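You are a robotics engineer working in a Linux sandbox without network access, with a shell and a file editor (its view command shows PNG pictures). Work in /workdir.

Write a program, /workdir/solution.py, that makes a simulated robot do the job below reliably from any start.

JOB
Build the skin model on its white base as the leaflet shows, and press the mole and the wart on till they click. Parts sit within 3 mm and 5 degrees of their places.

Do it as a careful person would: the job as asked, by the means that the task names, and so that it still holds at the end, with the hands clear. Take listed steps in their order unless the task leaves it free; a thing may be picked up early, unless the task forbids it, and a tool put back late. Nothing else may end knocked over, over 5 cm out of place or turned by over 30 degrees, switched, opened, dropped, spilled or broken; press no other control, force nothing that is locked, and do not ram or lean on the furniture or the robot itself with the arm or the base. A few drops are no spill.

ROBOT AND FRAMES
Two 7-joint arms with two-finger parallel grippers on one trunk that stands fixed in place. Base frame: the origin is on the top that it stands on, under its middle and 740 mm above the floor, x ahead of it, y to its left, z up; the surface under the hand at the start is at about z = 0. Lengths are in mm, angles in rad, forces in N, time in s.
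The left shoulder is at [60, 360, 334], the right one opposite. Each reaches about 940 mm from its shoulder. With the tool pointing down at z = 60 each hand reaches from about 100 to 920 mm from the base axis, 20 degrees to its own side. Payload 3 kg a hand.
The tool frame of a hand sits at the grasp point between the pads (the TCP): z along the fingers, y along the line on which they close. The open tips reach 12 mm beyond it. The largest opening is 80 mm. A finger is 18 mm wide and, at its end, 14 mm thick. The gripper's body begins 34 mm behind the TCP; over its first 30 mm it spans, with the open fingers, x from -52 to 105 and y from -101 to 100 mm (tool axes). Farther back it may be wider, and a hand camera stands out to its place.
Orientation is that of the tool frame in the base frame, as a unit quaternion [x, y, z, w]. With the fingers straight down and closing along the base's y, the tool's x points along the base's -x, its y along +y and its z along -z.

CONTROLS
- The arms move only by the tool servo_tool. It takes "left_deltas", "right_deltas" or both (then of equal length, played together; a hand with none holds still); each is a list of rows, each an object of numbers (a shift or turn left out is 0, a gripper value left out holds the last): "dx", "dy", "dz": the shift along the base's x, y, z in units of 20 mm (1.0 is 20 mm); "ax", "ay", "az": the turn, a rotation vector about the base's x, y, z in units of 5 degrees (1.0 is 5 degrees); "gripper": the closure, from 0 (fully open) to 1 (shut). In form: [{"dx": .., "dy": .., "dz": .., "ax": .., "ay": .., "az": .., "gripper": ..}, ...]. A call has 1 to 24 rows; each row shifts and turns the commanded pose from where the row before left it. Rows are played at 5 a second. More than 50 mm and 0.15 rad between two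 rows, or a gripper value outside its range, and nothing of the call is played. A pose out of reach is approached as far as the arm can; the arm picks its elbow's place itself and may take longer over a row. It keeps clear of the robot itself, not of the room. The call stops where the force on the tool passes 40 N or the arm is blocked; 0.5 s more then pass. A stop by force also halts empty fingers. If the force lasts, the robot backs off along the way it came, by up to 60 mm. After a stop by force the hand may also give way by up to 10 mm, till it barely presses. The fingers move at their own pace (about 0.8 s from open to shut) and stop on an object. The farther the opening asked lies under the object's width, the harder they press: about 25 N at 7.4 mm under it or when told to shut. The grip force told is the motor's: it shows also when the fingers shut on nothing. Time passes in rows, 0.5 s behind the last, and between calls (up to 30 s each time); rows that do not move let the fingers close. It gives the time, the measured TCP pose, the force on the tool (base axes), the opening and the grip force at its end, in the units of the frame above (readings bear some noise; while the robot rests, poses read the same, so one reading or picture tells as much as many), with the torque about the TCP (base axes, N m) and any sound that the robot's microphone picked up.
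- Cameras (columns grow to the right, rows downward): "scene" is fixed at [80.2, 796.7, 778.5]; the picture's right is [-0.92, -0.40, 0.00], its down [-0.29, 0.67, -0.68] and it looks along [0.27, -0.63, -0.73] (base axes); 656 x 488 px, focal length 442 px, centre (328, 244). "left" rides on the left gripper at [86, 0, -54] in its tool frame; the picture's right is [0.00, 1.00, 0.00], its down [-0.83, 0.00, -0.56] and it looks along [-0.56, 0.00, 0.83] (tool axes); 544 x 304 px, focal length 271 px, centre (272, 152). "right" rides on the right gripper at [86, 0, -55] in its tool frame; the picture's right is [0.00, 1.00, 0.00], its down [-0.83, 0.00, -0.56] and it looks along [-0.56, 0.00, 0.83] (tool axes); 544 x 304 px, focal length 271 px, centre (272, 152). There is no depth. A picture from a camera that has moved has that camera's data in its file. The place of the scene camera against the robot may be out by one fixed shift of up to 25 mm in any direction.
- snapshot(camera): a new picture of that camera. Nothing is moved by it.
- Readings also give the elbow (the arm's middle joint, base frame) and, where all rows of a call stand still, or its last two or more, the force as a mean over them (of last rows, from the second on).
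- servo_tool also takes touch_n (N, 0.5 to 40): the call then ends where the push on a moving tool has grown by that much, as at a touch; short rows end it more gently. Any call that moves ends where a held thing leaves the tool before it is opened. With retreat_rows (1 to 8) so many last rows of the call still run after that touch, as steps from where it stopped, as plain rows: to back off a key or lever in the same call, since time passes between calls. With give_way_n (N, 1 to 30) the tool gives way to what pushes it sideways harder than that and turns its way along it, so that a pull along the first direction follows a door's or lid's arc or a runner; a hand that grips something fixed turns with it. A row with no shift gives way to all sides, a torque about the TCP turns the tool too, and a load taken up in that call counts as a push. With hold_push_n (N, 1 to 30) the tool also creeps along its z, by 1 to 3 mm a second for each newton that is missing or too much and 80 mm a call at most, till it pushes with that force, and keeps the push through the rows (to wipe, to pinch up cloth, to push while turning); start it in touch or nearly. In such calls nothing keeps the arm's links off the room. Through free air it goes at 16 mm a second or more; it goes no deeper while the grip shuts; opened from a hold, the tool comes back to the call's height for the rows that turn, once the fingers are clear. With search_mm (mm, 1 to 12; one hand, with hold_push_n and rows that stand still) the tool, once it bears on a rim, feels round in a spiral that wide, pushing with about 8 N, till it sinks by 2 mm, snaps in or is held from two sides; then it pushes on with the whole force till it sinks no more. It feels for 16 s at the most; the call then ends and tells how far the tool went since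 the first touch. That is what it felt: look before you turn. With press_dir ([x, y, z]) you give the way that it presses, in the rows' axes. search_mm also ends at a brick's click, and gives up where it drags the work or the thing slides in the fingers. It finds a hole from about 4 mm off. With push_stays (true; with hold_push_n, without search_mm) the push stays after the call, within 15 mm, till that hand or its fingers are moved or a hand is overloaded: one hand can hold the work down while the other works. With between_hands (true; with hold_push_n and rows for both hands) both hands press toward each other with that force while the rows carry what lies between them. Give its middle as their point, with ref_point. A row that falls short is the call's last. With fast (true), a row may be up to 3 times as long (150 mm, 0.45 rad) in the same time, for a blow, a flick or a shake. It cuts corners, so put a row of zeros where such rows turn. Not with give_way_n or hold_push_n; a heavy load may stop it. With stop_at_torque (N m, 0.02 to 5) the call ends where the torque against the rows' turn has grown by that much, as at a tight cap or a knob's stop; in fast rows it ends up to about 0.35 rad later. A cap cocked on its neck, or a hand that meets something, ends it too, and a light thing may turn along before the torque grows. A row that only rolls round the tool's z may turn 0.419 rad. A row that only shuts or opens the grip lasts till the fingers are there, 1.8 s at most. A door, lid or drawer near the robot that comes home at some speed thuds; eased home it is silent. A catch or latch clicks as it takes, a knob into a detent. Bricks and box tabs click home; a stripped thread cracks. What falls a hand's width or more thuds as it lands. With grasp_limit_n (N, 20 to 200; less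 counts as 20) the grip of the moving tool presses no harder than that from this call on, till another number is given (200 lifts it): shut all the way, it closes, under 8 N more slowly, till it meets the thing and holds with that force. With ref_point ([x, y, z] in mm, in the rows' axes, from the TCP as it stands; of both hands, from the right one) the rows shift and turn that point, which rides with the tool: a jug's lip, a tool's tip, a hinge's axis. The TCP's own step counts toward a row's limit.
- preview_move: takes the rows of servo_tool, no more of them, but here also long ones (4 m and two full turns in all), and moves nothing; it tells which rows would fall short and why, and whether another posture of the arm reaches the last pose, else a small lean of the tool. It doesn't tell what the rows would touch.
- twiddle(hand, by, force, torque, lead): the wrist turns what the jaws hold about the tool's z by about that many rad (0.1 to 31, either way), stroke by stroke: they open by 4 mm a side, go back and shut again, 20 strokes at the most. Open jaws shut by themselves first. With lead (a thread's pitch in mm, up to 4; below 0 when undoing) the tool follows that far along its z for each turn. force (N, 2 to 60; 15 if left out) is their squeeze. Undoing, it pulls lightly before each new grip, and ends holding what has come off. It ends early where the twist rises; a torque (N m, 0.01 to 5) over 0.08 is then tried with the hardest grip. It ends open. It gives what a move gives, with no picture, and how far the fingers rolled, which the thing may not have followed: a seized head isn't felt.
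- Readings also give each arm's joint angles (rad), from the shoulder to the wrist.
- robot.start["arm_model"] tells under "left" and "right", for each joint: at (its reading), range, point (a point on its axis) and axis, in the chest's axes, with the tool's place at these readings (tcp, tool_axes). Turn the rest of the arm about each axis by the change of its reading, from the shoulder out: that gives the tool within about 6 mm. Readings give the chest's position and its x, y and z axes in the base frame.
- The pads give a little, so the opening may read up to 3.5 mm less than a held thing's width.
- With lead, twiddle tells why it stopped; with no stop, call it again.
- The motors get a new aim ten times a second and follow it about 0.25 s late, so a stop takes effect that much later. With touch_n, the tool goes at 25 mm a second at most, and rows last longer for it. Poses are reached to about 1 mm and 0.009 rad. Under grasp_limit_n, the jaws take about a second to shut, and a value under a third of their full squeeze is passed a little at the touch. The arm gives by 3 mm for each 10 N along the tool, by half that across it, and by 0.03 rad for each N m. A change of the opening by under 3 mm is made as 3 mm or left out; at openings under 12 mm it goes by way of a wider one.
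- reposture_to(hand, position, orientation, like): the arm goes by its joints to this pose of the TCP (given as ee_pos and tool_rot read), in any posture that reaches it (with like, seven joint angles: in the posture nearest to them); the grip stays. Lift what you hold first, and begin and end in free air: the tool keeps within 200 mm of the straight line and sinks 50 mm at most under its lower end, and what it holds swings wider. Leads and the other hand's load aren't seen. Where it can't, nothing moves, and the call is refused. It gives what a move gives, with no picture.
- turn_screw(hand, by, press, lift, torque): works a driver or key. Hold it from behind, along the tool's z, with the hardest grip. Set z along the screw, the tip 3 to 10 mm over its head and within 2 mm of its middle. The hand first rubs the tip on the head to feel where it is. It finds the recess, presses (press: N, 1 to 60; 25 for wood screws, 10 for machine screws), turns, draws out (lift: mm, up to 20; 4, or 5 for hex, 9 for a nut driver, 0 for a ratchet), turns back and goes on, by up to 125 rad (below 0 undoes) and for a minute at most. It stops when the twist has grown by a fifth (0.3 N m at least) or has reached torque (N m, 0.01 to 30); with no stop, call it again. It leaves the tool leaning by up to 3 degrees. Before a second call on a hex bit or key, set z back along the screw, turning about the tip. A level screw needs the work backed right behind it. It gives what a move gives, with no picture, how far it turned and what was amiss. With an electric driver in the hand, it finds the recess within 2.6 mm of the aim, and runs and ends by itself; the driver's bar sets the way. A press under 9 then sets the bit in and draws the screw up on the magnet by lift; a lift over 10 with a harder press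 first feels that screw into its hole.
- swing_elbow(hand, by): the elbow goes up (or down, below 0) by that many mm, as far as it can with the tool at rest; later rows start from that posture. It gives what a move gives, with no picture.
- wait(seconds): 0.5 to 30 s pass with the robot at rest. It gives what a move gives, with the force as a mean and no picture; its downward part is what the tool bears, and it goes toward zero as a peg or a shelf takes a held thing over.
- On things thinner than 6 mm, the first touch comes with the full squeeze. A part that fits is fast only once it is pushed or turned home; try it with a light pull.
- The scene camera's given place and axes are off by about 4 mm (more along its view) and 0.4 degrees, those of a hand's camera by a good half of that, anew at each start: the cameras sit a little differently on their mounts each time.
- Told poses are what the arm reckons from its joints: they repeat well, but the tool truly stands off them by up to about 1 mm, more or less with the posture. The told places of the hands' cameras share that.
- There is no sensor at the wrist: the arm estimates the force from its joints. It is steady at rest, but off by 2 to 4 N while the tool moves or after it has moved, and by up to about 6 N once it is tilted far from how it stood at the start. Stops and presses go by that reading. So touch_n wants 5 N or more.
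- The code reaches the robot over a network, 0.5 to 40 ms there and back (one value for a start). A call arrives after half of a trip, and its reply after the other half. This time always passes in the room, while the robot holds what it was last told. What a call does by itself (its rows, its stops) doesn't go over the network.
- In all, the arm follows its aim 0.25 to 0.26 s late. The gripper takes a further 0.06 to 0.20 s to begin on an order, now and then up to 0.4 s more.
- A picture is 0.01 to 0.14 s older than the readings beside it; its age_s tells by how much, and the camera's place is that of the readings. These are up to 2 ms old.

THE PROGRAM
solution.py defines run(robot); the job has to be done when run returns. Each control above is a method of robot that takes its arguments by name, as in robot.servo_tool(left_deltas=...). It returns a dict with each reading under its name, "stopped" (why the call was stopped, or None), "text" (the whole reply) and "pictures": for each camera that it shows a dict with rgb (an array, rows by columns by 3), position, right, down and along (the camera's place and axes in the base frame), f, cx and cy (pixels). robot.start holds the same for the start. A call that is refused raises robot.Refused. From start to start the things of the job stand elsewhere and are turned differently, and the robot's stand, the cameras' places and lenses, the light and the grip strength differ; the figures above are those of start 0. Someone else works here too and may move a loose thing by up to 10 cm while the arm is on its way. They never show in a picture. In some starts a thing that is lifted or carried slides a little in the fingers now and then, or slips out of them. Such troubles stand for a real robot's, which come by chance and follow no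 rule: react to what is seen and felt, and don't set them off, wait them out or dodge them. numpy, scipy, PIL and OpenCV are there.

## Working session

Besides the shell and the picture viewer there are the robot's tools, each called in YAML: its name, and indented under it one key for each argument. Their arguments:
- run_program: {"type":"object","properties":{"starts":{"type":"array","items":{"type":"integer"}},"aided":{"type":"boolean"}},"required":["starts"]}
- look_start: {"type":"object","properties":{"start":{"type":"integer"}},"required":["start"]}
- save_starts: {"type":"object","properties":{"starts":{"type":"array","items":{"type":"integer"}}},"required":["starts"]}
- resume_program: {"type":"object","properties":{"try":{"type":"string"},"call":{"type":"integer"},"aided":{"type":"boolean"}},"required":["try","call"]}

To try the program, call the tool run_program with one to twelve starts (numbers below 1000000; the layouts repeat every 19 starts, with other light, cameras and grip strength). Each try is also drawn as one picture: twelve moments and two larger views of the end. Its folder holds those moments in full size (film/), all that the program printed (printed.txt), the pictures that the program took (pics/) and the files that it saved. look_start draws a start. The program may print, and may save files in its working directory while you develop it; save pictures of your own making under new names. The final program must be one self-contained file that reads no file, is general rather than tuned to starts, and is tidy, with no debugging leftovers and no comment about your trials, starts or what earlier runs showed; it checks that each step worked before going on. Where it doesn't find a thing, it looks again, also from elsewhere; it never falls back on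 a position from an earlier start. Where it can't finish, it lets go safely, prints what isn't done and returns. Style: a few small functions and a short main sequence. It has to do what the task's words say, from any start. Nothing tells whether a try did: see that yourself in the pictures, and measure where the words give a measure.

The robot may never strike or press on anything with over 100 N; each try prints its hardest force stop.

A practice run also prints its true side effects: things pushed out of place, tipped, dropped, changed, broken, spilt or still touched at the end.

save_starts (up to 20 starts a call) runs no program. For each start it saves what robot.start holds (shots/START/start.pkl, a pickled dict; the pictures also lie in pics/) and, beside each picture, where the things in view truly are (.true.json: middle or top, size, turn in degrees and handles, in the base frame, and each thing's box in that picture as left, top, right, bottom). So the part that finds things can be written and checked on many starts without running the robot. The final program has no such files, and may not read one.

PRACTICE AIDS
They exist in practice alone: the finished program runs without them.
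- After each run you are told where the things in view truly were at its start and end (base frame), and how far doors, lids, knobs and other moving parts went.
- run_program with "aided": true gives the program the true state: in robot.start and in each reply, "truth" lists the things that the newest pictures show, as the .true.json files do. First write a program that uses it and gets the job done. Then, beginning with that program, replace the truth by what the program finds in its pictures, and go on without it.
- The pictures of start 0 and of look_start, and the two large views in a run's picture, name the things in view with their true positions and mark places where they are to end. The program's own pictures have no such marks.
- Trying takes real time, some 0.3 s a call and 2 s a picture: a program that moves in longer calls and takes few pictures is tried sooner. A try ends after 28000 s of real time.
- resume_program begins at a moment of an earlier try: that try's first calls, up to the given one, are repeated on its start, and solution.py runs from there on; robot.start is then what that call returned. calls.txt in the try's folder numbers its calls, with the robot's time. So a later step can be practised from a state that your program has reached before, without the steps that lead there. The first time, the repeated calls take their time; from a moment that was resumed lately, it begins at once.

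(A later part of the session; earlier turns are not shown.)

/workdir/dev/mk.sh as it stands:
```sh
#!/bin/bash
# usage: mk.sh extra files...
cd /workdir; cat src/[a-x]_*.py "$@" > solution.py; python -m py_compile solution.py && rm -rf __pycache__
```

```bash
cd /workdir && bash dev/mk.sh && wc -l solution.py && grep -cE "DBG|truth|pickle" solution.py; mkdir -p old/src10 && cp src/*.py old/src10/ && cp solution.py old/solution_v10.py
```

```text
1417 solution.py
0
```

run_program:
  starts: [69,70,71,72,73,74,75,76,77,78]

```text
start 69: the program ran to its end; ended at 1149 s after 701 calls; force stops 0; side effects: none; picture: runs/038_start69/film.png
truly, at the start (base frame, mm): fat layer middle [476.0, 131.0, 15.0], turned -90.0 degrees; outer skin layer middle [354.0, 535.0, 7.0], turned -99.0 degrees; hair follicle middle [467.0, -131.0, 17.0], turned -87.0 degrees; hair follicle middle [369.0, 235.0, 17.0], turned 155.0 degrees; sweat gland middle [453.0, 256.0, 17.0], turned 93.0 degrees; model artery middle [365.0, -28.0, 20.0], turned -107.0 degrees; model vein middle [352.0, -71.0, 20.0], turned -107.0 degrees; model hair middle [342.0, -123.0, 56.0], turned -47.0 degrees; model hair middle [329.0, -165.0, 56.0], turned -47.0 degrees; model mole middle [509.0, 498.0, 8.0], turned 114.0 degrees; model wart middle [259.0, -296.0, 8.0], turned -144.0 degrees; leaflet middle [669.0, 51.0, 133.0], turned -105.0 degrees; model parts rest middle [346.0, -91.0, 16.0], turned -107.0 degrees; model wipes tub middle [749.0, -450.0, 70.0], turned -102.0 degrees; skin model base middle [276.0, 150.0, 58.0], turned -90.0 degrees
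truly, at the end (base frame, mm): fat layer middle [285.0, 150.0, 33.0], turned -90.0 degrees; dermis layer middle [284.0, 149.0, 70.0], turned -90.0 degrees; outer skin layer middle [285.0, 150.0, 99.0], turned -90.0 degrees; hair follicle middle [271.0, 109.0, 75.0], turned -91.0 degrees; hair follicle middle [270.0, 190.0, 75.0], turned -89.0 degrees; sweat gland middle [271.0, 149.0, 75.0], turned -90.0 degrees; model artery middle [285.0, 170.0, 48.0], turned 90.0 degrees; model hair middle [272.0, 182.0, 114.0], turned -89.0 degrees; model hair middle [272.0, 102.0, 114.0], turned -91.0 degrees; model mole middle [295.0, 218.0, 115.0], turned 100.0 degrees; model wart middle [294.0, 82.0, 115.0], turned -84.0 degrees
Once more, as the right arm stopped: stopped (right hand): the held thing left the tool; the commanded pose is now the measured one.
Once more, as the right arm stopped: stopped in row 3 (right hand): the held thing left the tool; the commanded pose is now the measured one.

start 70: the program ran to its end; ended at 980 s after 626 calls; force stops 0; side effects: none; picture: runs/038_start70/film.png
truly, at the start (base frame, mm): fat layer middle [226.0, 235.0, 15.0], turned -18.0 degrees; dermis layer middle [217.0, -425.0, 22.0], turned -148.0 degrees; outer skin layer middle [292.0, 496.0, 7.0], turned -149.0 degrees; hair follicle middle [284.0, -208.0, 17.0], turned 110.0 degrees; hair follicle middle [278.0, 344.0, 17.0], turned -53.0 degrees; sweat gland middle [480.0, 3.0, 17.0], turned 142.0 degrees; model artery middle [387.0, -320.0, 20.0], turned -104.0 degrees; model vein middle [377.0, -364.0, 20.0], turned -104.0 degrees; model hair middle [370.0, -417.0, 56.0], turned -44.0 degrees; model hair middle [359.0, -460.0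, 56.0], turned -44.0 degrees; model mole middle [375.0, 16.0, 8.0], turned -18.0 degrees; model wart middle [401.0, -267.0, 8.0], turned 7.0 degrees; leaflet middle [660.0, -35.0, 133.0], turned -86.0 degrees; model parts rest middle [372.0, -385.0, 16.0], turned -104.0 degrees; skin model base middle [276.0, -50.0, 58.0], turned -90.0 degrees
truly, at the end (base frame, mm): fat layer middle [284.0, -51.0, 33.0], turned -90.0 degrees; dermis layer middle [284.0, -50.0, 70.0], turned -90.0 degrees; outer skin layer middle [284.0, -50.0, 99.0], turned -90.0 degrees; hair follicle middle [270.0, -10.0, 75.0], turned -89.0 degrees; hair follicle middle [270.0, -91.0, 75.0], turned -91.0 degrees; sweat gland middle [270.0, -51.0, 75.0], turned -90.0 degrees; model artery middle [284.0, -30.0, 48.0], turned -90.0 degrees; model vein middle [284.0, -71.0, 48.0], turned 90.0 degrees; model hair middle [273.0, -98.0, 114.0], turned -90.0 degrees; model hair middle [272.0, -17.0, 114.0], turned -90.0 degrees; model mole middle [294.0, 18.0, 115.0], turned -94.0 degrees; model wart middle [294.0, -118.0, 115.0], turned -23.0 degrees

start 71: the program ran to its end; ended at 1081 s after 665 calls; force stops 0; side effects: none; picture: runs/038_start71/film.png
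truly, at the start (base frame, mm): fat layer middle [169.0, 197.0, 15.0], turned 60.0 degrees; dermis layer middle [231.0, -340.0, 22.0], turned -76.0 degrees; outer skin layer middle [420.0, 283.0, 7.0], turned 92.0 degrees; hair follicle middle [406.0, -212.0, 17.0], turned -99.0 degrees; hair follicle middle [529.0, 366.0, 17.0], turned -156.0 degrees; sweat gland middle [500.0, -115.0, 17.0], turned 117.0 degrees; model artery middle [509.0, -213.0, 20.0], turned -56.0 degrees; model vein middle [534.0, -250.0, 20.0], turned -56.0 degrees; model hair middle [570.0, -290.0, 56.0], turned 5.0 degrees; model hair middle [595.0, -326.0, 56.0], turned 5.0 degrees; model mole middle [499.0, 209.0, 8.0], turned -145.0 degrees; model wart middle [328.0, -502.0, 8.0], turned -112.0 degrees; leaflet middle [659.0, 76.0, 133.0], turned -93.0 degrees; model parts rest middle [546.0, -267.0, 16.0], turned -56.0 degrees; skin model base middle [276.0, -50.0, 58.0], turned -90.0 degrees
truly, at the end (base frame, mm): fat layer middle [283.0, -51.0, 33.0], turned -90.0 degrees; dermis layer middle [284.0, -50.0, 70.0], turned -90.0 degrees; outer skin layer middle [284.0, -50.0, 99.0], turned -90.0 degrees; hair follicle middle [270.0, -9.0, 75.0], turned -90.0 degrees; hair follicle middle [271.0, -90.0, 75.0], turned -90.0 degrees; sweat gland middle [270.0, -50.0, 75.0], turned -90.0 degrees; model artery middle [284.0, -31.0, 48.0], turned -90.0 degrees; model vein middle [285.0, -70.0, 48.0], turned 90.0 degrees; model hair middle [272.0, -18.0, 114.0], turned -88.0 degrees; model hair middle [272.0, -98.0, 114.0], turned -90.0 degrees; model mole middle [294.0, 18.0, 115.0], turned 141.0 degrees; model wart middle [294.0, -118.0, 115.0], turned -81.0 degrees

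start 72: the program ran to its end; ended at 965 s after 600 calls; force stops 0; side effects: none; picture: runs/038_start72/film.png
truly, at the start (base frame, mm): dermis layer middle [231.0, 37.0, 22.0], turned -24.0 degrees; outer skin layer middle [444.0, 213.0, 7.0], turned 1.0 degrees; hair follicle middle [378.0, 90.0, 17.0], turned 14.0 degrees; hair follicle middle [482.0, 428.0, 17.0], turned -48.0 degrees; sweat gland middle [365.0, 434.0, 17.0], turned 154.0 degrees; model artery middle [421.0, -10.0, 20.0], turned -56.0 degrees; model vein middle [446.0, -47.0, 20.0], turned -56.0 degrees; model hair middle [481.0, -87.0, 56.0], turned 4.0 degrees; model hair middle [506.0, -124.0, 56.0], turned 4.0 degrees; model mole middle [344.0, 618.0, 8.0], turned -5.0 degrees; model wart middle [315.0, -112.0, 8.0], turned -46.0 degrees; model parts rest middle [458.0, -65.0, 16.0], turned -56.0 degrees; leaflet middle [683.0, 290.0, 133.0], turned -84.0 degrees; skin model base middle [276.0, 250.0, 58.0], turned -90.0 degrees
truly, at the end (base frame, mm): fat layer middle [284.0, 251.0, 33.0], turned -90.0 degrees; dermis layer middle [284.0, 250.0, 70.0], turned -90.0 degrees; outer skin layer middle [284.0, 251.0, 99.0], turned -90.0 degrees; hair follicle middle [271.0, 210.0, 75.0], turned -90.0 degrees; hair follicle middle [270.0, 290.0, 75.0], turned -91.0 degrees; sweat gland middle [271.0, 250.0, 75.0], turned -90.0 degrees; model hair middle [272.0, 203.0, 114.0], turned -91.0 degrees; model hair middle [271.0, 283.0, 114.0], turned -90.0 degrees; model mole middle [294.0, 318.0, 115.0], turned -56.0 degrees; model wart middle [294.0, 182.0, 115.0], turned -106.0 degrees

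start 73: the program ran to its end; ended at 1897 s after 1159 calls; force stops 0; side effects: none; picture: runs/038_start73/film.png
truly, at the start (base frame, mm): fat layer middle [400.0, 607.0, 15.0], turned 105.0 degrees; outer skin layer middle [35.0, 553.0, 7.0], turned -111.0 degrees; hair follicle middle [123.0, -181.0, 17.0], turned -114.0 degrees; hair follicle middle [273.0, 538.0, 17.0], turned 32.0 degrees; sweat gland middle [371.0, 400.0, 17.0], turned 74.0 degrees; model artery middle [330.0, 65.0, 20.0], turned -86.0 degrees; model vein middle [333.0, 20.0, 20.0], turned -86.0 degrees; model hair middle [344.0, -33.0, 56.0], turned -25.0 degrees; model hair middle [347.0, -76.0, 56.0], turned -25.0 degrees; model mole middle [326.0, 604.0, 8.0], turned -22.0 degrees; model wart middle [315.0, 181.0, 8.0], turned -154.0 degrees; leaflet middle [621.0, 297.0, 133.0], turned -79.0 degrees; model parts rest middle [335.0, -1.0, 16.0], turned -86.0 degrees; model wipes tub middle [699.0, -300.0, 70.0], turned -102.0 degrees
truly, at the end (base frame, mm): fat layer middle [234.0, 301.0, 33.0], turned -90.0 degrees; dermis layer middle [233.0, 300.0, 70.0], turned -90.0 degrees; outer skin layer middle [234.0, 301.0, 99.0], turned -90.0 degrees; sweat gland middle [219.0, 299.0, 75.0], turned -90.0 degrees; model hair middle [223.0, 333.0, 114.0], turned -91.0 degrees; model hair middle [222.0, 253.0, 114.0], turned -90.0 degrees; model mole middle [244.0, 368.0, 115.0], turned -67.0 degrees; model wart middle [244.0, 232.0, 115.0], turned -169.0 degrees
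Once more, as the fingers missed the artery.

start 74: the program ran to its end; ended at 1094 s after 689 calls; force stops 0; side effects: none; picture: runs/038_start74/film.png
truly, at the start (base frame, mm): dermis layer middle [262.0, 13.0, 22.0], turned -107.0 degrees; outer skin layer middle [343.0, 462.0, 7.0], turned -156.0 degrees; hair follicle middle [413.0, 185.0, 17.0], turned 140.0 degrees; hair follicle middle [469.0, 442.0, 17.0], turned -92.0 degrees; sweat gland middle [272.0, 607.0, 17.0], turned 72.0 degrees; model artery middle [387.0, -55.0, 20.0], turned -83.0 degrees; model vein middle [393.0, -99.0, 20.0], turned -83.0 degrees; model hair middle [405.0, -151.0, 56.0], turned -23.0 degrees; model hair middle [411.0, -195.0, 56.0], turned -23.0 degrees; model mole middle [572.0, 587.0, 8.0], turned -100.0 degrees; model wart middle [503.0, -66.0, 8.0], turned 68.0 degrees; leaflet middle [650.0, 246.0, 133.0], turned -87.0 degrees; skin model base middle [276.0, 250.0, 58.0], turned -90.0 degrees; model parts rest middle [395.0, -120.0, 16.0], turned -83.0 degrees
truly, at the end (base frame, mm): fat layer middle [285.0, 250.0, 33.0], turned -90.0 degrees; dermis layer middle [285.0, 250.0, 70.0], turned -90.0 degrees; outer skin layer middle [285.0, 250.0, 99.0], turned -90.0 degrees; model artery middle [283.0, 270.0, 48.0], turned 90.0 degrees; model vein middle [285.0, 230.0, 48.0], turned -90.0 degrees; model hair middle [272.0, 203.0, 114.0], turned -91.0 degrees; model hair middle [272.0, 283.0, 114.0], turned -91.0 degrees; model mole middle [294.0, 318.0, 115.0], turned -128.0 degrees; model wart middle [294.0, 182.0, 115.0], turned 97.0 degrees
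Once more, as the fat has moved.

start 75: the program ran to its end; ended at 1073 s after 676 calls; force stops 0; side effects: none; picture: runs/038_start75/film.png
truly, at the start (base frame, mm): fat layer middle [190.0, 593.0, 15.0], turned -103.0 degrees; dermis layer middle [316.0, 36.0, 22.0], turned 99.0 degrees; outer skin layer middle [432.0, 342.0, 7.0], turned 20.0 degrees; hair follicle middle [300.0, -240.0, 17.0], turned 105.0 degrees; hair follicle middle [337.0, 641.0, 17.0], turned -87.0 degrees; sweat gland middle [378.0, 202.0, 17.0], turned -164.0 degrees; model artery middle [427.0, -46.0, 20.0], turned -86.0 degrees; model vein middle [430.0, -91.0, 20.0], turned -86.0 degrees; model hair middle [440.0, -144.0, 56.0], turned -26.0 degrees; model hair middle [443.0, -188.0, 56.0], turned -26.0 degrees; model mole middle [471.0, 630.0, 8.0], turned -47.0 degrees; model wart middle [507.0, 87.0, 8.0], turned 168.0 degrees; model parts rest middle [431.0, -112.0, 16.0], turned -86.0 degrees; leaflet middle [664.0, 236.0, 133.0], turned -93.0 degrees; model wipes tub middle [749.0, -350.0, 70.0], turned -102.0 degrees; skin model base middle [276.0, 250.0, 58.0], turned -90.0 degrees
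truly, at the end (base frame, mm): fat layer middle [284.0, 251.0, 33.0], turned -90.0 degrees; dermis layer middle [284.0, 250.0, 70.0], turned -90.0 degrees; outer skin layer middle [284.0, 250.0, 99.0], turned -90.0 degrees; model hair middle [273.0, 202.0, 114.0], turned -86.0 degrees; model hair middle [272.0, 283.0, 114.0], turned -90.0 degrees; model mole middle [294.0, 318.0, 115.0], turned -76.0 degrees; model wart middle [294.0, 182.0, 115.0], turned 140.0 degrees

start 76: the program ran to its end; ended at 1041 s after 650 calls; force stops 0; side effects: none; picture: runs/038_start76/film.png
truly, at the start (base frame, mm): fat layer middle [452.0, 272.0, 15.0], turned -88.0 degrees; dermis layer middle [335.0, 79.0, 22.0], turned -83.0 degrees; outer skin layer middle [403.0, 538.0, 7.0], turned 26.0 degrees; hair follicle middle [353.0, 240.0, 17.0], turned -67.0 degrees; hair follicle middle [262.0, 577.0, 17.0], turned 67.0 degrees; sweat gland middle [188.0, 438.0, 17.0], turned -129.0 degrees; model artery middle [357.0, -105.0, 20.0], turned -83.0 degrees; model vein middle [363.0, -150.0, 20.0], turned -83.0 degrees; model hair middle [376.0, -202.0, 56.0], turned -22.0 degrees; model hair middle [382.0, -245.0, 56.0], turned -22.0 degrees; model mole middle [141.0, 501.0, 8.0], turned 83.0 degrees; model wart middle [457.0, 77.0, 8.0], turned 141.0 degrees; leaflet middle [640.0, 123.0, 133.0], turned -88.0 degrees; model wipes tub middle [699.0, -400.0, 70.0], turned -102.0 degrees; model parts rest middle [366.0, -171.0, 16.0], turned -83.0 degrees; skin model base middle [226.0, 200.0, 58.0], turned -90.0 degrees
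truly, at the end (base frame, mm): fat layer middle [235.0, 200.0, 33.0], turned -89.0 degrees; dermis layer middle [234.0, 200.0, 70.0], turned -89.0 degrees; outer skin layer middle [234.0, 200.0, 99.0], turned -90.0 degrees; model hair middle [223.0, 233.0, 114.0], turned -88.0 degrees; model hair middle [223.0, 153.0, 114.0], turned -89.0 degrees; model mole middle [244.0, 268.0, 115.0], turned 23.0 degrees; model wart middle [245.0, 132.0, 115.0], turned 82.0 degrees
Once more, as the fat has moved.

start 77: the program ran to its end; ended at 1108 s after 677 calls; force stops 0; side effects: none; picture: runs/038_start77/film.png
truly, at the start (base frame, mm): fat layer middle [263.0, 362.0, 15.0], turned -165.0 degrees; dermis layer middle [342.0, -380.0, 22.0], turned 94.0 degrees; outer skin layer middle [482.0, 394.0, 7.0], turned 174.0 degrees; hair follicle middle [283.0, -116.0, 17.0], turned 56.0 degrees; hair follicle middle [236.0, 467.0, 17.0], turned -13.0 degrees; sweat gland middle [417.0, 97.0, 17.0], turned -82.0 degrees; model artery middle [449.0, -211.0, 20.0], turned -102.0 degrees; model vein middle [440.0, -255.0, 20.0], turned -102.0 degrees; model hair middle [436.0, -308.0, 56.0], turned -42.0 degrees; model hair middle [427.0, -351.0, 56.0], turned -42.0 degrees; model mole middle [457.0, 469.0, 8.0], turned 97.0 degrees; model wart middle [513.0, -229.0, 8.0], turned -160.0 degrees; leaflet middle [576.0, 57.0, 133.0], turned -96.0 degrees; model parts rest middle [436.0, -275.0, 16.0], turned -102.0 degrees; model wipes tub middle [749.0, -550.0, 70.0], turned -102.0 degrees; skin model base middle [276.0, 50.0, 58.0], turned -90.0 degrees
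truly, at the end (base frame, mm): fat layer middle [284.0, 50.0, 33.0], turned -90.0 degrees; dermis layer middle [284.0, 50.0, 70.0], turned -90.0 degrees; outer skin layer middle [284.0, 50.0, 99.0], turned -90.0 degrees; hair follicle middle [270.0, 90.0, 75.0], turned -90.0 degrees; hair follicle middle [271.0, 10.0, 75.0], turned -90.0 degrees; sweat gland middle [270.0, 50.0, 75.0], turned -90.0 degrees; model artery middle [284.0, 70.0, 48.0], turned -90.0 degrees; model vein middle [283.0, 30.0, 48.0], turned 90.0 degrees; model hair middle [272.0, 83.0, 114.0], turned -88.0 degrees; model hair middle [274.0, 2.0, 114.0], turned -87.0 degrees; model mole middle [294.0, 118.0, 115.0], turned -99.0 degrees; model wart middle [294.0, -18.0, 115.0], turned -101.0 degrees

start 78: the program ran to its end; ended at 991 s after 604 calls; force stops 0; side effects: none; picture: runs/038_start78/film.png
truly, at the start (base frame, mm): fat layer middle [302.0, 315.0, 15.0], turned -116.0 degrees; dermis layer middle [367.0, -6.0, 22.0], turned 122.0 degrees; outer skin layer middle [407.0, 184.0, 7.0], turned -88.0 degrees; hair follicle middle [329.0, 188.0, 17.0], turned -28.0 degrees; hair follicle middle [328.0, 429.0, 17.0], turned 174.0 degrees; sweat gland middle [381.0, 501.0, 17.0], turned -176.0 degrees; model artery middle [471.0, -175.0, 20.0], turned -104.0 degrees; model vein middle [460.0, -219.0, 20.0], turned -104.0 degrees; model hair middle [454.0, -272.0, 56.0], turned -44.0 degrees; model hair middle [443.0, -315.0, 56.0], turned -44.0 degrees; model mole middle [279.0, 506.0, 8.0], turned 143.0 degrees; model wart middle [311.0, -199.0, 8.0], turned -122.0 degrees; leaflet middle [586.0, 111.0, 133.0], turned -94.0 degrees; model parts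 rest middle [455.0, -240.0, 16.0], turned -104.0 degrees; model wipes tub middle [699.0, -500.0, 70.0], turned -102.0 degrees
truly, at the end (base frame, mm): fat layer middle [234.0, 101.0, 33.0], turned -90.0 degrees; dermis layer middle [235.0, 100.0, 70.0], turned -90.0 degrees; outer skin layer middle [234.0, 101.0, 99.0], turned -90.0 degrees; hair follicle middle [220.0, 141.0, 75.0], turned -90.0 degrees; hair follicle middle [221.0, 61.0, 75.0], turned -90.0 degrees; sweat gland middle [220.0, 100.0, 75.0], turned -90.0 degrees; model artery middle [234.0, 120.0, 48.0], turned -90.0 degrees; model vein middle [234.0, 80.0, 48.0], turned -90.0 degrees; model hair middle [223.0, 53.0, 114.0], turned -90.0 degrees; model hair middle [222.0, 133.0, 114.0], turned -88.0 degrees; model mole middle [244.0, 168.0, 115.0], turned 113.0 degrees; model wart middle [244.0, 32.0, 115.0], turned -152.0 degrees
Once more, as the right arm stopped: stopped in row 4 (right hand): the held thing left the tool; the commanded pose is now the measured one.
```

```bash
cd /workdir && cmp solution.py old/solution_v10.py && echo same && wc -l solution.py && ls runs | tail -14 && ls dev && sed -n 1,80p dev/raw.py
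```

```text
same
1417 solution.py
036_start67
036_start68
037_start66
037_start68
038_start69
038_start70
038_start71
038_start72
038_start73
038_start74
038_start75
038_start76
038_start77
038_start78
ba.py
ba1.py
brief.sh
butter.py
c1.py
calL.pkl
calR.pkl
d2.py
d3.py
diag.py
draw.py
drops.py
e1.py
e10.py
e11.py
e12.py
e13.py
e2.py
e3.py
e4.py
e5.py
e6.py
e7.py
e8.py
e9.py
ed.py
kin0.py
lay.py
layouts.pkl
lib0.py
load.py
m1.py
m2.py
mk.sh
mklay.py
mont.py
plan1.py
plan2.py
plan3.py
plan4.py
raw.py
rect.py
sc.py
sc2.py
sc3.py
show.py
slide.py
sum7.sh
t1.py
t10.py
t11.py
t12.py
t13.py
t14.py
t15.py
t16.py
t17.py
t18.py
t19.py
t2.py
t20.py
t21.py
t22.py
t23.py
t24.py
t25.py
t26.py
t27.py
t28.py
t29.py
t3.py
t30.py
t31.py
t32.py
t33.py
t34.py
t35.py
t36.py
t4.py
t5.py
t6.py
t7.py
t8.py
t9.py
track.py
tri.py
truth.py
vis.py
x_prev.py
x_rep.py
z1.py
z_dbg.py
# views from the pictures of a run without a log
exec(open('/workdir/dev/vis.py').read())
import json
def rawcell(n,bx,by,upto=99):
    cell=Cell(Fake(n)); B=frame((bx,by,0),-90*Z); cell.things['base'].pose=B
    for a in cell.arms: a.base=B
    for p in cell.parts[:upto]: p.pose=p.goal=B@p.place
    return cell
def rawview(cell,f,gap=37):
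    pic=json.load(open(f[:-4]+'.json')); pic['rgb']=np.array(Image.open(f).convert('RGB')); side=f[:-4].split('_')[-1]; arm=cell.arms[side=='right']
    return logview(cell,dict(hand=side,pic=pic,pose=camera_pose(pic)@inv(arm.lens),gap=gap,part=None,name=os.path.basename(f)))
def files(r): return [f for f in sorted(glob.glob(f'/workdir/runs/{r}/pics/*.png'),key=lambda f:int(os.path.basename(f).split('_')[0])) if '/000_' not in f]
def rawgauge(cell,r):
    base=cell.things['base']; keep=[p.pose for p in cell.parts]
    for p in cell.parts: p.pose=None
    V=[rawview(cell,f,80) for f in files(r)[10:22]]
    for a in cell.arms:
        vs=[v for v in V if v.arm is a and norm(v.pixels(base.pose[None,:3,3]+30*Z)[0]-v.centre)<25]
        if vs: a.base=calibrate(vs,base)
    for p,k in zip(cell.parts,keep): p.pose=k
```

```bash
cd /workdir && sed -n 1,480p solution.py
```

```text
"""Builds the skin model on its base: layers, vessels, blocks, hairs, mole and wart.

Lengths are in mm and angles in degrees, joint angles in rad. Poses are 4 x 4 matrices.
A part's frame has x to the right as seen from the label, y to the back and z up.
"""
from collections import namedtuple
from contextlib import suppress
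from dataclasses import dataclass
from itertools import product

import cv2
import numpy as np
from numpy.linalg import inv, norm
from scipy.sparse.csgraph import dijkstra
from scipy.spatial.transform import Rotation

X, Y, Z = np.eye(3)
UPRIGHT, DOWN = np.eye(4), np.diag([-1.0, 1, -1, 1])


class Trouble(Exception):
    """A step did not go as it should."""


class Lost(Trouble):
    """A part is nowhere to be seen."""


# ---------------------------------------------------------------- poses and shapes

def frame(at=(0, 0, 0), turn=(0, 0, 0)):
    pose = np.eye(4)
    pose[:3, :3] = cv2.Rodrigues(np.radians(np.array(turn, float)))[0]
    pose[:3, 3] = at
    return pose


def aimed(at, heading, tilt=0):
    """A tool pose that points down, leaning by tilt, with its camera on the side opposite the heading."""
    return frame(at, heading * Z) @ frame(turn=tilt * Y) @ DOWN


def touching(tool, point):
    """The tool pose, shifted so that the lowest edge of the shut fingers lies on the point."""
    return frame(point - apply(tool, np.array([[-9 * np.clip(10 * tool[2, 0], -1, 1), 0, 12]]))[0]) @ tool


def raised(pose, by):
    return frame(by * Z) @ pose


def apply(pose, points):
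    return points @ pose[..., :3, :3].swapaxes(-1, -2) + pose[..., None, :3, 3]


def change(start, end):
    """The shift and the rotation vector that lead from one pose to another."""
    turn = Rotation.from_matrix(end[:3, :3] @ start[:3, :3].T)
    return end[:3, 3] - start[:3, 3], turn.as_rotvec(degrees=True)


def unit(vectors):
    return vectors / np.maximum(norm(vectors, axis=-1, keepdims=True), 1e-9)


def grid(*axes):
    return np.array(list(product(*axes)), float)


def balls(radius, *axes):
    centres = grid(*axes)
    return np.c_[centres, np.full(len(centres), radius)]


def dots(points):
    return np.pad(points, ((0, 0), (0, 1)))


def solid(low, high, pose=UPRIGHT):
    """A box, as the pose of its middle and its half size."""
    low, high = np.array(low, float), np.array(high, float)
    return pose @ frame((low + high) / 2), (high - low) / 2


def line(*corners, faces=(Z, Z)):
    """Samples of an edge. Each holds a point, the edge's direction and the normals of the two faces that meet there."""
    corners, rows = np.array(corners, float), []
    for start, end in zip(corners, corners[1:]):
        count = min(60, 1 + int(norm(end - start) / 1.5))
        rows += [(start + (end - start) * (i + 0.5) / count, unit(end - start), *faces) for i in range(count)]
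    return np.array(rows)


def moved(pose, edges):
    return edges @ pose[:3, :3].T + np.outer([1, 0, 0, 0], pose[:3, 3])


def box(at, half):
    """Samples of a box's edges and faces. Those of a face have no direction."""
    rows = []
    for a, b, c in (X, Y, Z), (Y, Z, X), (Z, X, Y):
        rows += [line((i * b + j * c - a) * half, (i * b + j * c + a) * half, faces=(i * b, j * c)) for i, j in grid((-1, 1), (-1, 1))]
        steps = [np.linspace(-0.7, 0.7, 2 + int(half @ axis / 10)) for axis in (b, c)]
        rows.append([((i * a + j * b + k * c) * half, 0 * a, i * a, i * a) for i, j, k in grid((-1, 1), *steps)])
    return moved(at, np.vstack(rows))


def ring(at, radius, face=Z, wall=False):
    """The edge of a hole in a face, or with wall the edge of a round body."""
    spokes = np.array([frame(turn=angle * Z)[:3, 0] for angle in range(0, 360, 12)])
    return np.array([(at + radius * spoke, np.cross(Z, spoke), face, spoke if wall else face) for spoke in spokes])


def tube(*spine):
    """Samples of a round body through rows of x, z and radius."""
    spine, rows = np.array(spine, float), []
    for start, end in zip(spine, spine[1:]):
        run, rise, widening = end - start
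        count, lean = 1 + int(norm(end - start) / 2), frame(turn=np.degrees(np.arctan2(run, rise)) * Y)
        for x, z, radius in start + np.outer(np.arange(count) + 0.5, end - start) / count:
            points, _, _, spokes = ring(0, radius, wall=True).swapaxes(0, 1)
            normals = unit(spokes * np.hypot(run, rise) - widening * Z)
            rows.append(moved(frame((x, 0, z)) @ lean, np.stack([points, 0 * points, normals, normals], 1)))
    ends = [ring(0, spine[0, 2], -Z, True), ring(0, spine[-1, 2], Z, True)]
    return np.vstack([*rows, moved(frame((spine[0, 0], 0, spine[0, 1])), ends[0]), moved(frame((spine[-1, 0], 0, spine[-1, 1])) @ lean, ends[1])])


# ---------------------------------------------------------------- the things

Grip = namedtuple('Grip', 'pose width cost drop kind')  # drop: how far above its place the part is let go, as the fingers can't follow it
TILTS = (0, 12, -12, 24, -23, 35, -33, 45)
FACES = (0 * X, 90 * Y, -90 * Y, 90 * X, -90 * X, 180 * X)


@dataclass(eq=False)
class Thing:
    name: str
    colours: str
    solids: list  # boxes that bound it
    shape: np.ndarray
    marks: np.ndarray = None  # inner edges, which tell its front from its back
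    grips: list = ()
    place: np.ndarray = None  # its pose on the base
    travel: float = 20  # from how far above its place it goes straight down
    lift: float = 25
    stances: tuple = (0 * Z,)  # the ways it can rest on the table, the best first; given as turns, kept as poses
    turning: list = ()  # grips by which it can be turned from one stance to another
    seats: tuple = ()  # the places for it on the parts rest
    slides: tuple = (0,)  # how far along its y it may have slid from its place
    axis: np.ndarray = None  # it looks the same at any turn about this
    relief: np.ndarray = None  # points of another colour that stand out from its front
    foot: 'Thing' = None  # the lower end of a slender part, which shows how it sits in the fingers
    clicks: bool = False  # it has to be pressed on till it clicks
    pose: np.ndarray = None  # where it stands; None while it is held or missing
    near: np.ndarray = None  # the point where it was last known to be
    goal: np.ndarray = None  # the pose on the model to which it was last carried
    upset: bool = False  # it has fallen, so it may lie anyhow

    def __post_init__(self):
        self.hull = np.vstack([apply(at, grid(*[np.linspace(-h, h, 2 + min(9, int(h // 9))) for h in half])) for at, half in self.solids])
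        points = np.vstack([self.hull, self.shape[:, 0]])
        self.stances = [raised(frame(turn=turn), -apply(frame(turn=turn), points)[:, 2].min()) for turn in self.stances]


def grips(points, headings, width, cost=0, tilts=TILTS, drop=0):
    return [(aimed(at, heading, tilt), width, cost + abs(tilt) / 15 + rank / 4, drop)
            for rank, at in enumerate(points) for heading in headings for tilt in tilts]


def edge_grips(low, high, turns):
    """Grips that slant over the edges of a box: over both top edges that lie along y, after each of these turns.

    A long box is taken 20 mm off its middle, where the dermis has a wall between its pockets.
    """
    centre, holds = np.add(low, high) / 2, []
    for turn in (frame(centre, turn) for turn in turns):
        size = np.abs(np.subtract(high, low) @ turn[:3, :3])
        x, _, z = size / 2 - np.minimum(size - 18, np.maximum(8, size / 2 - 20))
        for side, flip, tilt in grid((1, -1), (0, 180), (0, 15, 27, 33, 38, 45, 52, 57, 63, 75, 90)):
            at = side * x * min(1, tilt / 27 + size[0] // 100), 0, z * min(1, (90 - tilt) / 27)
            holds.append((turn @ aimed(at, 0, side * tilt) @ frame(turn=flip * Z), size[1], 2 + abs(tilt - 45) / 30, 0))
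    return holds


def alike(holds, turns=((UPRIGHT, 0),)):
    """The grips, repeated by each of the part's symmetries. Grips of one kind hold it alike."""
    return [Grip(turn @ pose, width, cost + extra, drop, pose.tobytes()) for pose, width, cost, drop in holds for turn, extra in turns]


def hole(at, radius, height):
    return np.vstack([ring((*at, height), radius), ring((*at, 0), radius, -Z)])


def layer(name, colour, level, height, features, xs, zs):
    body = solid((-80, -25, 0), (80, 25, height))
    marks = np.vstack([hole((x, 10), 3.5, height) for x in (-68, 68)] + features)
    holds = [hold for x in xs for hold in grips([(x, 0, z) for z in zs], (0, 180), 50, (x / 20) ** 2)]
    return Thing(name, colour, [body], box(*body), marks, alike(holds), frame((0, 8, level)), 123 - level, stances=FACES,
                 turning=alike(edge_grips((-80, -25, 0), (80, 25, height), (0 * X, 180 * X, 90 * X, -90 * X))))


def vessel(name, colour, x):
    holds = grips([(0, 0, 7), (0, 0, 10)], [0], 50, tilts=[0], drop=7)
    holds += grips([(0, y, 9) for y in (0, 10, -10, 19, -19)], [90], 14, 3, drop=8)
    turns = [(frame(turn=flip * Z) @ frame(turn=roll * Y), abs(roll) / 15) for flip in (0, 180) for roll in TILTS]
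    edges = moved(frame(turn=90 * X), tube((0, -25, 7), (0, 25, 7)))
    return Thing(name, colour, [solid((-6, -25, -6), (6, 25, 6))], edges, None, alike(holds, turns), frame((x, 8, 48)), 19,
                 seats=[frame((-66, 0, 20)), frame((-21, 0, 20))], slides=(0, -8, 8, -16, 16, -24, 24), axis=Y)


def block(name, colour, x, relief, marks=None):
    holds = grips([(0, 0, 35), (0, 0, 38)], (90, -90), 28.6, drop=13) + grips([(0, 0, 24)], (90, -90), 28.6, 1, drop=13)
    holds += grips([(0, -1.5, 22)], (0, 180), 19.5, 2, drop=13)
    body, turns = solid((-14.3, -8.25, 0), (14.3, 8.25, 34)), (0 * X, 180 * X, 90 * Z, 180 * unit(X + Y), 90 * X, -90 * X)
    return Thing(name, colour, [body, solid((-8, -11.5, 3), (8, -8, 33))], box(*body), marks, alike(holds), frame((x, -3.85, 58)), 41,
                 stances=FACES, turning=alike(edge_grips((-14.3, -11.5, 0), (14.3, 8.25, 34), turns)), relief=np.insert(relief, 1, -10.2, 1))


def tip_grips(sides, tilts, zs):
    """Grips with the very tips on a hair that lies on one of its sides."""
    holds = []
    for side, flip, tilt, z in grid(sides, (0, 180), tilts, zs):
        tool = aimed((0, 0, 10.4 + abs(tilt) / 7 - tilt ** 2 / 700), 90 * side, tilt)
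        holds.append((frame(z * Z, 90 * side * X) @ tool @ frame(turn=flip * Z), 7, 4 + abs(tilt) / 20, 10))
    return holds


def hair(name, x):
    solids = [solid((-3.5, -3.2, 0), (4.5, 3.2, 70)), solid((-2, -3.2, 70), (10, 3.2, 84)), solid((4, -3, 84), (16.5, 3, 96))]
    edges = tube((0, 0, 0.9), (0, 4.5, 3.15), (0, 59, 3), (1.05, 69, 2.9), (2.95, 76, 2.8), (6, 83, 2.55), (9.7, 89, 2.3), (14.25, 94.8, 2.1))
    holds = grips([(4, 0, 77), (1, 0, 71), (0, 0, 66)], (0, 180), 7) + grips([(0, 0, 48)], range(0, 360, 20), 32, 1, (45, 55), drop=10)
    holds += tip_grips((1, -1), (0, 12, 24, 35), (38, 46, 54))
    turning = alike(tip_grips([1], (0, 25, -25, 45, -45), range(6, 67, 10)), [(frame(turn=roll * Z), 0) for roll in range(0, 360, 20)])
    stances = Rotation.from_euler('zx', grid((0, 180, 45, 90, 135), [90]), degrees=True).as_rotvec(degrees=True)
    return Thing(name, 'brown black', solids, edges, None, alike(holds), frame((x, -3.85, 65)), 48, lift=48,
                 stances=stances, turning=turning, seats=[frame((32, 0, 8)), frame((76, 0, 8))],
                 foot=Thing('foot', 'brown black', solids, edges[edges[:, 0, 2] < 15]))


def cap(name, colour, x):
    dome = [(0, 9.5 + 6.8 * np.sin(angle), 10.8 * np.cos(angle)) for angle in np.linspace(0, 1.4, 7)]
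    holds = grips([(0, 0, 14), (0, 0, 17), (0, 0, 20)], [0], 22) + grips([(4, 0, 18)], [0], 22, 1, [55])
    turns = [(frame(turn=yaw * Z), 0) for yaw in range(0, 360, 15)]
    shape = np.vstack([tube((0, 0, 10.8), *dome)[:-30], ring(0, 7, -Z) * [[1], [0], [1], [1]]])
    return Thing(name, colour, [solid((-9, -9, 0), (9, 9, 16))], shape, ring(0, 3.3, -Z), alike(holds, turns),
                 frame((x, 18, 107)), 17, stances=(0 * Y, 90 * Y, 180 * Y), axis=Z, clicks=True,
                 turning=alike(edge_grips((-11, -11, 0), (11, 11, 16), (0 * Y, 180 * Y)), turns))


def the_storeys():
    """The parts in the leaflet's order, storey by storey. The follicles sit a little to the right, which keeps the hairs more upright."""
    grooves = [line((x, -25, 30), (x, 25, 30)) for x in (-27.5, -12.5, 12.5, 27.5)]
    pockets = [line((x - 14.9, -20.6, 44), (x - 14.9, -3.1, 44), (x + 14.9, -3.1, 44), (x + 14.9, -20.6, 44)) for x in (-40, 0, 40)]
    pores = [hole((-40, -12), 4.3, 14), hole((40, -12), 4.3, 14), ring((0, -12, 14), 2)]
    follicle = np.vstack([grid((-6.5, 0, 6.5), (23, 26, 29)), grid((-2, 2), (6, 9, 12))]), ring(34 * Z, 4)
    gland = np.vstack([grid([0], (28, 30, 32)), grid((-4.5, 0, 4.5), (7, 9, 11, 13))])
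    return [[layer('fat', 'yellow', 18, 30, grooves, (0, 8, -8, 20, -20, 36, -36, 60, -60), (26, 30))],
            [vessel('artery', 'red', -20), vessel('vein', 'blue', 20)],
            [layer('dermis', 'pink', 48, 44, pockets, (20, -20, 62, -62), (34, 42))],
            [block('left follicle', 'purple', -39.7, *follicle), block('gland', 'teal', 0, gland), block('right follicle', 'purple', 40.3, *follicle)],
            [layer('skin', 'orange beige', 92, 14, pores, (0, 20, -20, 40, -40, 60, -60), (14.5, 17.5, 20))],
            [hair('left hair', -40), hair('right hair', 40), cap('mole', 'brown black', -68), cap('wart', 'beige', 68)]]


def the_fixtures():
    posts = [solid((x - 3, 15, 18), (x + 3, 21, 115)) for x in (-68, 68)]
    rods = np.vstack([moved(frame((x, 18, 0)), tube((0, 20, 3), (0, 110, 3))[:-60]) for x in (-68, 68)])
    label = line((-50, -40.8, 18), (50, -40.8, 18), (50, -29.3, 18), (-50, -29.3, 18), (-50, -40.8, 18))
    tray, stand = solid((-85, -30, 0), (85, 30, 4)), solid((15, -12, 4), (85, 12, 32))
    cradles = [solid((x - 10, y - 3, 4), (x + 10, y + 3, 17)) for x, y in grid((-66, -21), (-19, 19))]
    slope = frame((0, -96, 0), 63 * X)
    sheet = box(*solid((-210, 0, -2), (210, 297, 0), slope))
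    return [Thing('leaflet', 'white', [solid((-215, -5, -8), (215, 300, 5), slope), solid((-215, -20, 0), (215, 100, 150))],
                  sheet[(sheet[:, 0, 2] < 130)]),
            Thing('tub', 'teal', [solid((-45, -45, 0), (45, 45, 142))], tube((0, 122, 34.5), (0, 140, 34.5)), axis=Z),
            Thing('base', 'white', [solid((-105, -50, 0), (105, 50, 18))] + posts,
                  box(*solid((-104.6, -49.6, 0.4), (104.6, 49.6, 17.6))), np.vstack([rods, label])),
            Thing('rest', 'white', [tray, stand] + cradles, box(*tray), box(*stand)),
            Thing('wall', None, [solid((x, -1500, z), (1000, 1500, 1500)) for x, z in ((780, 0), (680, 510), (590, 600))], sheet[:0], pose=UPRIGHT)]


# ---------------------------------------------------------------- the arms

PALM = np.vstack([balls(12, (-10, 0, 10), np.linspace(-91, 91, 13), [-46]), balls(25, [0], np.linspace(-80, 80, 7), [-75]),
                  balls(12, (-40, -28), (-8, 8), (-56, -72)), balls(7, [44], [0], [-90]), balls(7, [56], [0], [-86]),
                  balls(7, [68], [0], [-79]), balls(20, [93], [0], [-68]), balls(50, [0], [0], (-135, -170, -205, -245))])
MAST = np.vstack([balls(50, [0], [0], (20, 55)), balls(17, (30, 47, 64), (-10, 10), [88]),
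                  [(10 - 0.13 * z, 0, z, 32) for z in range(100, 900, 25)]])
STAND = np.vstack([balls(99, [0], [0], range(20, 150, 25)), balls(84, [0], [0], range(180, 340, 30)), balls(85, [-80], (-45, 45), [10])])


def hand_balls(gap):
    y = gap / 2 + 7
    return np.vstack([PALM, balls(7, (-3, 3), (-y, y), (5, -3, -11)), balls(11, [0], (-y - 5, y + 5), (-20, -30))])


def placed(poses, spheres):
    spheres = np.broadcast_to(spheres, (len(poses), *spheres.shape[-2:]))
    return np.concatenate([apply(poses, spheres[..., :3]), spheres[..., 3:]], 2)


def gaps_between(first, second):
    """The least gap between two sets of balls, for each of a batch of postures."""
    a, b = first[..., :3], second[..., :3]
    square = (a * a).sum(-1)[..., :, None] + (b * b).sum(-1)[..., None, :] - 2 * a @ b.swapaxes(-1, -2)
    return (np.sqrt(np.maximum(square, 0)) - first[..., :, None, 3] - second[..., None, :, 3]).min((-1, -2))


def gaps_to(thing, pose, spheres):
    """The least gap between a thing at this pose and a set of balls, for each of a batch."""
    outside = np.array([np.maximum(np.abs(apply(inv(pose @ at), spheres[..., :3])) - half, 0) for at, half in thing.solids])
    return (np.sqrt(np.einsum('snki,snki->snk', outside, outside)) - spheres[..., 3]).min((0, 2))


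class Chain:
    """The kinematics of one arm, for batches of postures."""

    def __init__(self, start, side):
        model, chest = start['arm_model'][side], np.array(start['chest position'])
        self.zero, (self.low, self.high) = np.array(model['at']), np.array(model['range']).T + [[0.06], [-0.06]]
        self.high[5] = 2.2  # beyond this the hand folds onto the forearm
        self.points, self.axes = model['point'] + chest, np.array(model['axis'])
        self.tool = frame(model['tcp'] + chest, Rotation.from_matrix(np.array(model['tool_axes']).T).as_rotvec(degrees=True))
        self.skews = np.cross(np.eye(3), self.axes[:, None] / norm(self.axes, axis=1)[:, None, None])
        self.stand, self.outward = STAND + [*self.points[0, :2], 0, 0], np.sign(self.points[0, 1])

    def forward(self, q):
        """The tool poses, and a point and the direction of each joint's axis."""
        pose = np.tile(np.eye(4), (len(q), 1, 1))
        points, axes = np.zeros((2, len(q), 7, 3))
        for i, (skew, angle) in enumerate(zip(self.skews, (q - self.zero).T[..., None, None])):
            turn = pose[:, :3, :3]
            points[:, i], axes[:, i] = turn @ self.points[i] + pose[:, :3, 3], turn @ self.axes[i]
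            pose[:, :3, :3] = turn @ (np.eye(3) + np.sin(angle) * skew + (1 - np.cos(angle)) * skew @ skew)
            pose[:, :3, 3] = points[:, i] - pose[:, :3, :3] @ self.points[i]
        return pose @ self.tool, points, axes

    def inverse(self, targets, q, rounds=25):
        """The postures near q that bring the tool to the targets, and whether they do."""
        for _ in range(rounds):
            tool, points, axes = self.forward(q)
            error = np.c_[(targets - tool)[:, :3, 3] / 300, np.cross(tool[:, :3, :3], targets[:, :3, :3], axis=1).sum(2) / 2]
            rates = np.concatenate([np.cross(axes, tool[:, None, :3, 3] - points) / 300, axes], 2)
            for _ in range(2):  # the second time without the joints that push against their ends
                step = (rates @ np.linalg.solve(rates.swapaxes(1, 2) @ rates + 1e-3 * np.eye(6), error[..., None]))[..., 0]
                rates[(q >= self.high) & (step > 0) | (q <= self.low) & (step < 0)] = 0
            q = np.clip(q + step / np.maximum(1, np.abs(step).max(1, keepdims=True) / 0.4), self.low, self.high)
        return q, (norm(error, axis=1) < 0.003) & (np.einsum('nij,nij->n', tool[:, :3, :3], targets[:, :3, :3]) > 2.9)

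    def seeds(self, targets, swings):
        """Rough postures for the targets, with the elbow swung sideways."""
        x, y = (targets[:, :2, 3] - self.points[0, :2]).T
        q = np.tile([0, 0.3, 0, 2.3, 0, 0.6, 0], (len(targets), 1))
        q[:, 0], q[:, 2] = np.arctan2(y, x) * self.axes[0, 2] - swings, swings
        tool, _, axes = self.forward(q)
        roll = np.arctan2((np.cross(tool[:, :3, 1], targets[:, :3, 1]) * axes[:, 6]).sum(1), (tool * targets)[:, :3, 1].sum(1))
        middle = (self.low[6] + self.high[6]) / 2
        q[:, 6] = (roll - middle + np.pi) % (2 * np.pi) - np.pi + middle
        return np.clip(q, self.low, self.high)

    def body(self, q, hand):
        """Balls round the shoulder, the upper arm with the forearm, and the wrist with the hand."""
        tool, points, axes = self.forward(q)

        def along(start, way, steps, radius):
            centres = start[:, None] + way[:, None] * np.array(steps)[:, None]
            return np.concatenate([centres, np.full((*centres.shape[:2], 1), radius)], 2)
        shoulder, upper, elbow, wrist = points[:, 1:5].swapaxes(0, 1)
        inward = -self.outward * axes[:, 5]
        links = [along(shoulder, upper - shoulder, (0.4, 0.7, 1), 66), along(elbow, axes[:, 3], (-50, 0, 50), 66),
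                 along(elbow, wrist - elbow, (0.2, 0.4, 0.6), 72), along(wrist + 80 * inward, elbow - wrist, (0.12, 0.24, 0.36), 50)]
        return (along(shoulder, axes[:, 1], (-74, -25, 25, 74), 55), np.concatenate(links, 1),
                np.concatenate([along(wrist, inward, (0, 38, 76), 55), placed(tool, hand)], 1))


class Arm(Chain):
    """One arm: plans ways that keep clear of all that is known, and moves along them."""

    SWINGS = (0, 0.7, -0.7, 1.3, -1.3)
    parked = np.array([0.3, -0.7, 0, 1.6, 0, 1, 0])  # folded over its own shoulder, whose narrow side faces the table

    def __init__(self, cell, side):
        super().__init__(cell.robot.start, side)
        self.cell, self.side = cell, side
        self.load = self.hold = None  # the thing in the fingers, and its pose in the tool frame
        self.first_hold = self.first_seen = None  # that pose when it was taken: as reckoned, and as the camera showed it
        self.way_back = None  # to where the load was taken from
        self.base = None  # the pose of the model's base, as this arm measures it
        self.lens = inv(self.pose) @ camera_pose(cell.now['pictures'][side])
        self.mount = UPRIGHT  # how the camera sits off its told pose
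        self.setbacks = []  # tool poses at which a step went wrong

    def reading(self, name):
        return np.array(self.cell.now[f'{self.side}_{name}'])

    @property
    def joints(self):
        return self.reading('joint angles')

    @property
    def pose(self):
        return frame(self.reading('ee_pos'), Rotation.from_quat(self.reading('tool_rot')).as_rotvec(degrees=True))

    @property
    def other(self):
        return next(arm for arm in self.cell.arms if arm is not self)

    def outline(self):
        hand = hand_balls(self.reading('finger_gap'))
        if self.load:
            hand = np.vstack([hand, dots(apply(self.hold, self.load.hull))])
        return hand

    def room(self, q, hand, other_q, elsewhere={}, floor=0):
        """The clearance of each posture, with the other arm at other_q."""
        shoulder, links, wrist = self.body(q, hand)
        fixed = np.concatenate(self.other.body(other_q[None], hand_balls(80)[::6]), 1)[0] + [0, 0, 0, 25]
        moving = np.concatenate([links, wrist], 1)
        return np.min([gaps_between(wrist, self.stand), gaps_between(wrist, shoulder) - 22, gaps_between(moving, np.vstack([self.other.stand, fixed])),
                       self.cell.room(moving, elsewhere), (wrist[..., 2] - wrist[..., 3]).min(1) - max(floor, self.cell.floor)], 0)

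    def reach(self, lane, hands, elsewhere={}, need=1.5):
        """For each way through the poses of lane, the best posture at its last pose and its cost; inf where none is clear."""
        count = len(lane[0])
        which, hands = np.arange(count), np.broadcast_to(hands, (count, *hands.shape[-2:]))
        for poses in lane:
            which = which[self.cell.room(placed(poses[which], hands[which]), elsewhere) > need]
        swings = np.r_[self.SWINGS, np.full(self.cell.effort, np.nan)]
        q, which = np.tile(swings, len(which)), np.repeat(which, len(swings))
        q, cost = self.seeds(lane[0][which], q), np.zeros(len(which))
        q = np.where(np.isnan(q[:, :1]), self.cell.random.uniform(self.low, self.high, q.shape), q)
        for poses in lane:
            q, good = self.inverse(poses[which], q, 20 + self.cell.effort if poses is lane[0] else 6)
            q, which, cost = q[good], which[good], cost[good]
            room = self.room(q, hands[which], self.other.parked, elsewhere)
            strain = np.maximum(0, 0.25 - np.minimum(q - self.low, self.high - q)).sum(1)
            cost = np.maximum(cost, 6 / np.clip(room, 1.5, 30) + 5 * strain + 0.5 * np.abs(q[:, 2]) + 0.3 * np.abs(q[:, 4]))
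            q, which, cost = q[room > need], which[room > need], cost[room > need]
        cost = cost + 0.1 * np.abs(q - self.joints).sum(1)
        for setback in self.setbacks:
            cost += 3 * (norm((lane[-1][which] - setback) / [1, 1, 1, 200], axis=(1, 2)) < 0.8)
        best, costs, order = np.zeros((count, 7)), np.full(count, np.inf), np.argsort(-cost)
        best[which[order]], costs[which[order]] = q[order], cost[order]
        return best, costs

    def route(self, goal, attempt=0):
        """Postures from here to the goal, with a clear straight line in joint space from each to the next.

        A load is carried low. Each further attempt allows a higher and a narrower way.
        """
        hand, ends = self.outline(), np.array([self.joints, goal])
        slack = self.room(ends, hand, self.other.joints, floor=30) - 2

        def clear(q):
            return self.room(q, hand, self.other.joints, floor=30) > np.minimum(20 - 2 * attempt, (slack + 80 * norm(q[:, None] - ends, axis=2)).min(1))
        line = np.linspace(*ends, 5)
        lifted = [self.inverse(raised(self.forward(line)[0], by), line, 8)[0] for by in (30, 70, 120, 220)]
        scatter = [self.cell.random.normal(lifted[1], spread) for spread in np.linspace(0.1, 0.55, 16)]
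        nodes = np.clip(np.vstack([*lifted, *scatter]), self.low, self.high)
        heights = (self.forward(nodes)[0][:, 2, 3] - self.forward(ends)[0][:, 2, 3].max()) * bool(self.load)
        nodes = np.vstack([ends, nodes[clear(nodes) & (heights < 50 + 8 * attempt ** 2)]])
        lengths, checked = norm((nodes[:, None] - nodes) * [3, 3, 2, 2, 1, 1, 0.5], axis=2) + 0.3, set()
        for _ in range(300):
            before, path = dijkstra(lengths, indices=1, return_predecessors=True)[1], [0]
            while path[-1] not in (1, -9999):
                path.append(before[path[-1]])
            if path[-1] != 1:
                break
            for a, b in zip(path, path[1:]):
                steps = 2 + int(norm((nodes[a] - nodes[b]) * [3, 3, 2, 2, 1, 1, 0.5]) / 0.07)
                if (a, b) not in checked and not clear(np.linspace(nodes[a], nodes[b], steps)).all():
                    lengths[a, b] = lengths[b, a] = 0
                    break
                checked.add((a, b))
            else:
                return nodes[path]
        if attempt == 7:
            self.setbacks.append(self.forward(goal[None])[0][0])
            raise Trouble(f'the {self.side} arm has no clear way')
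        return self.route(goal, attempt + 1)
```

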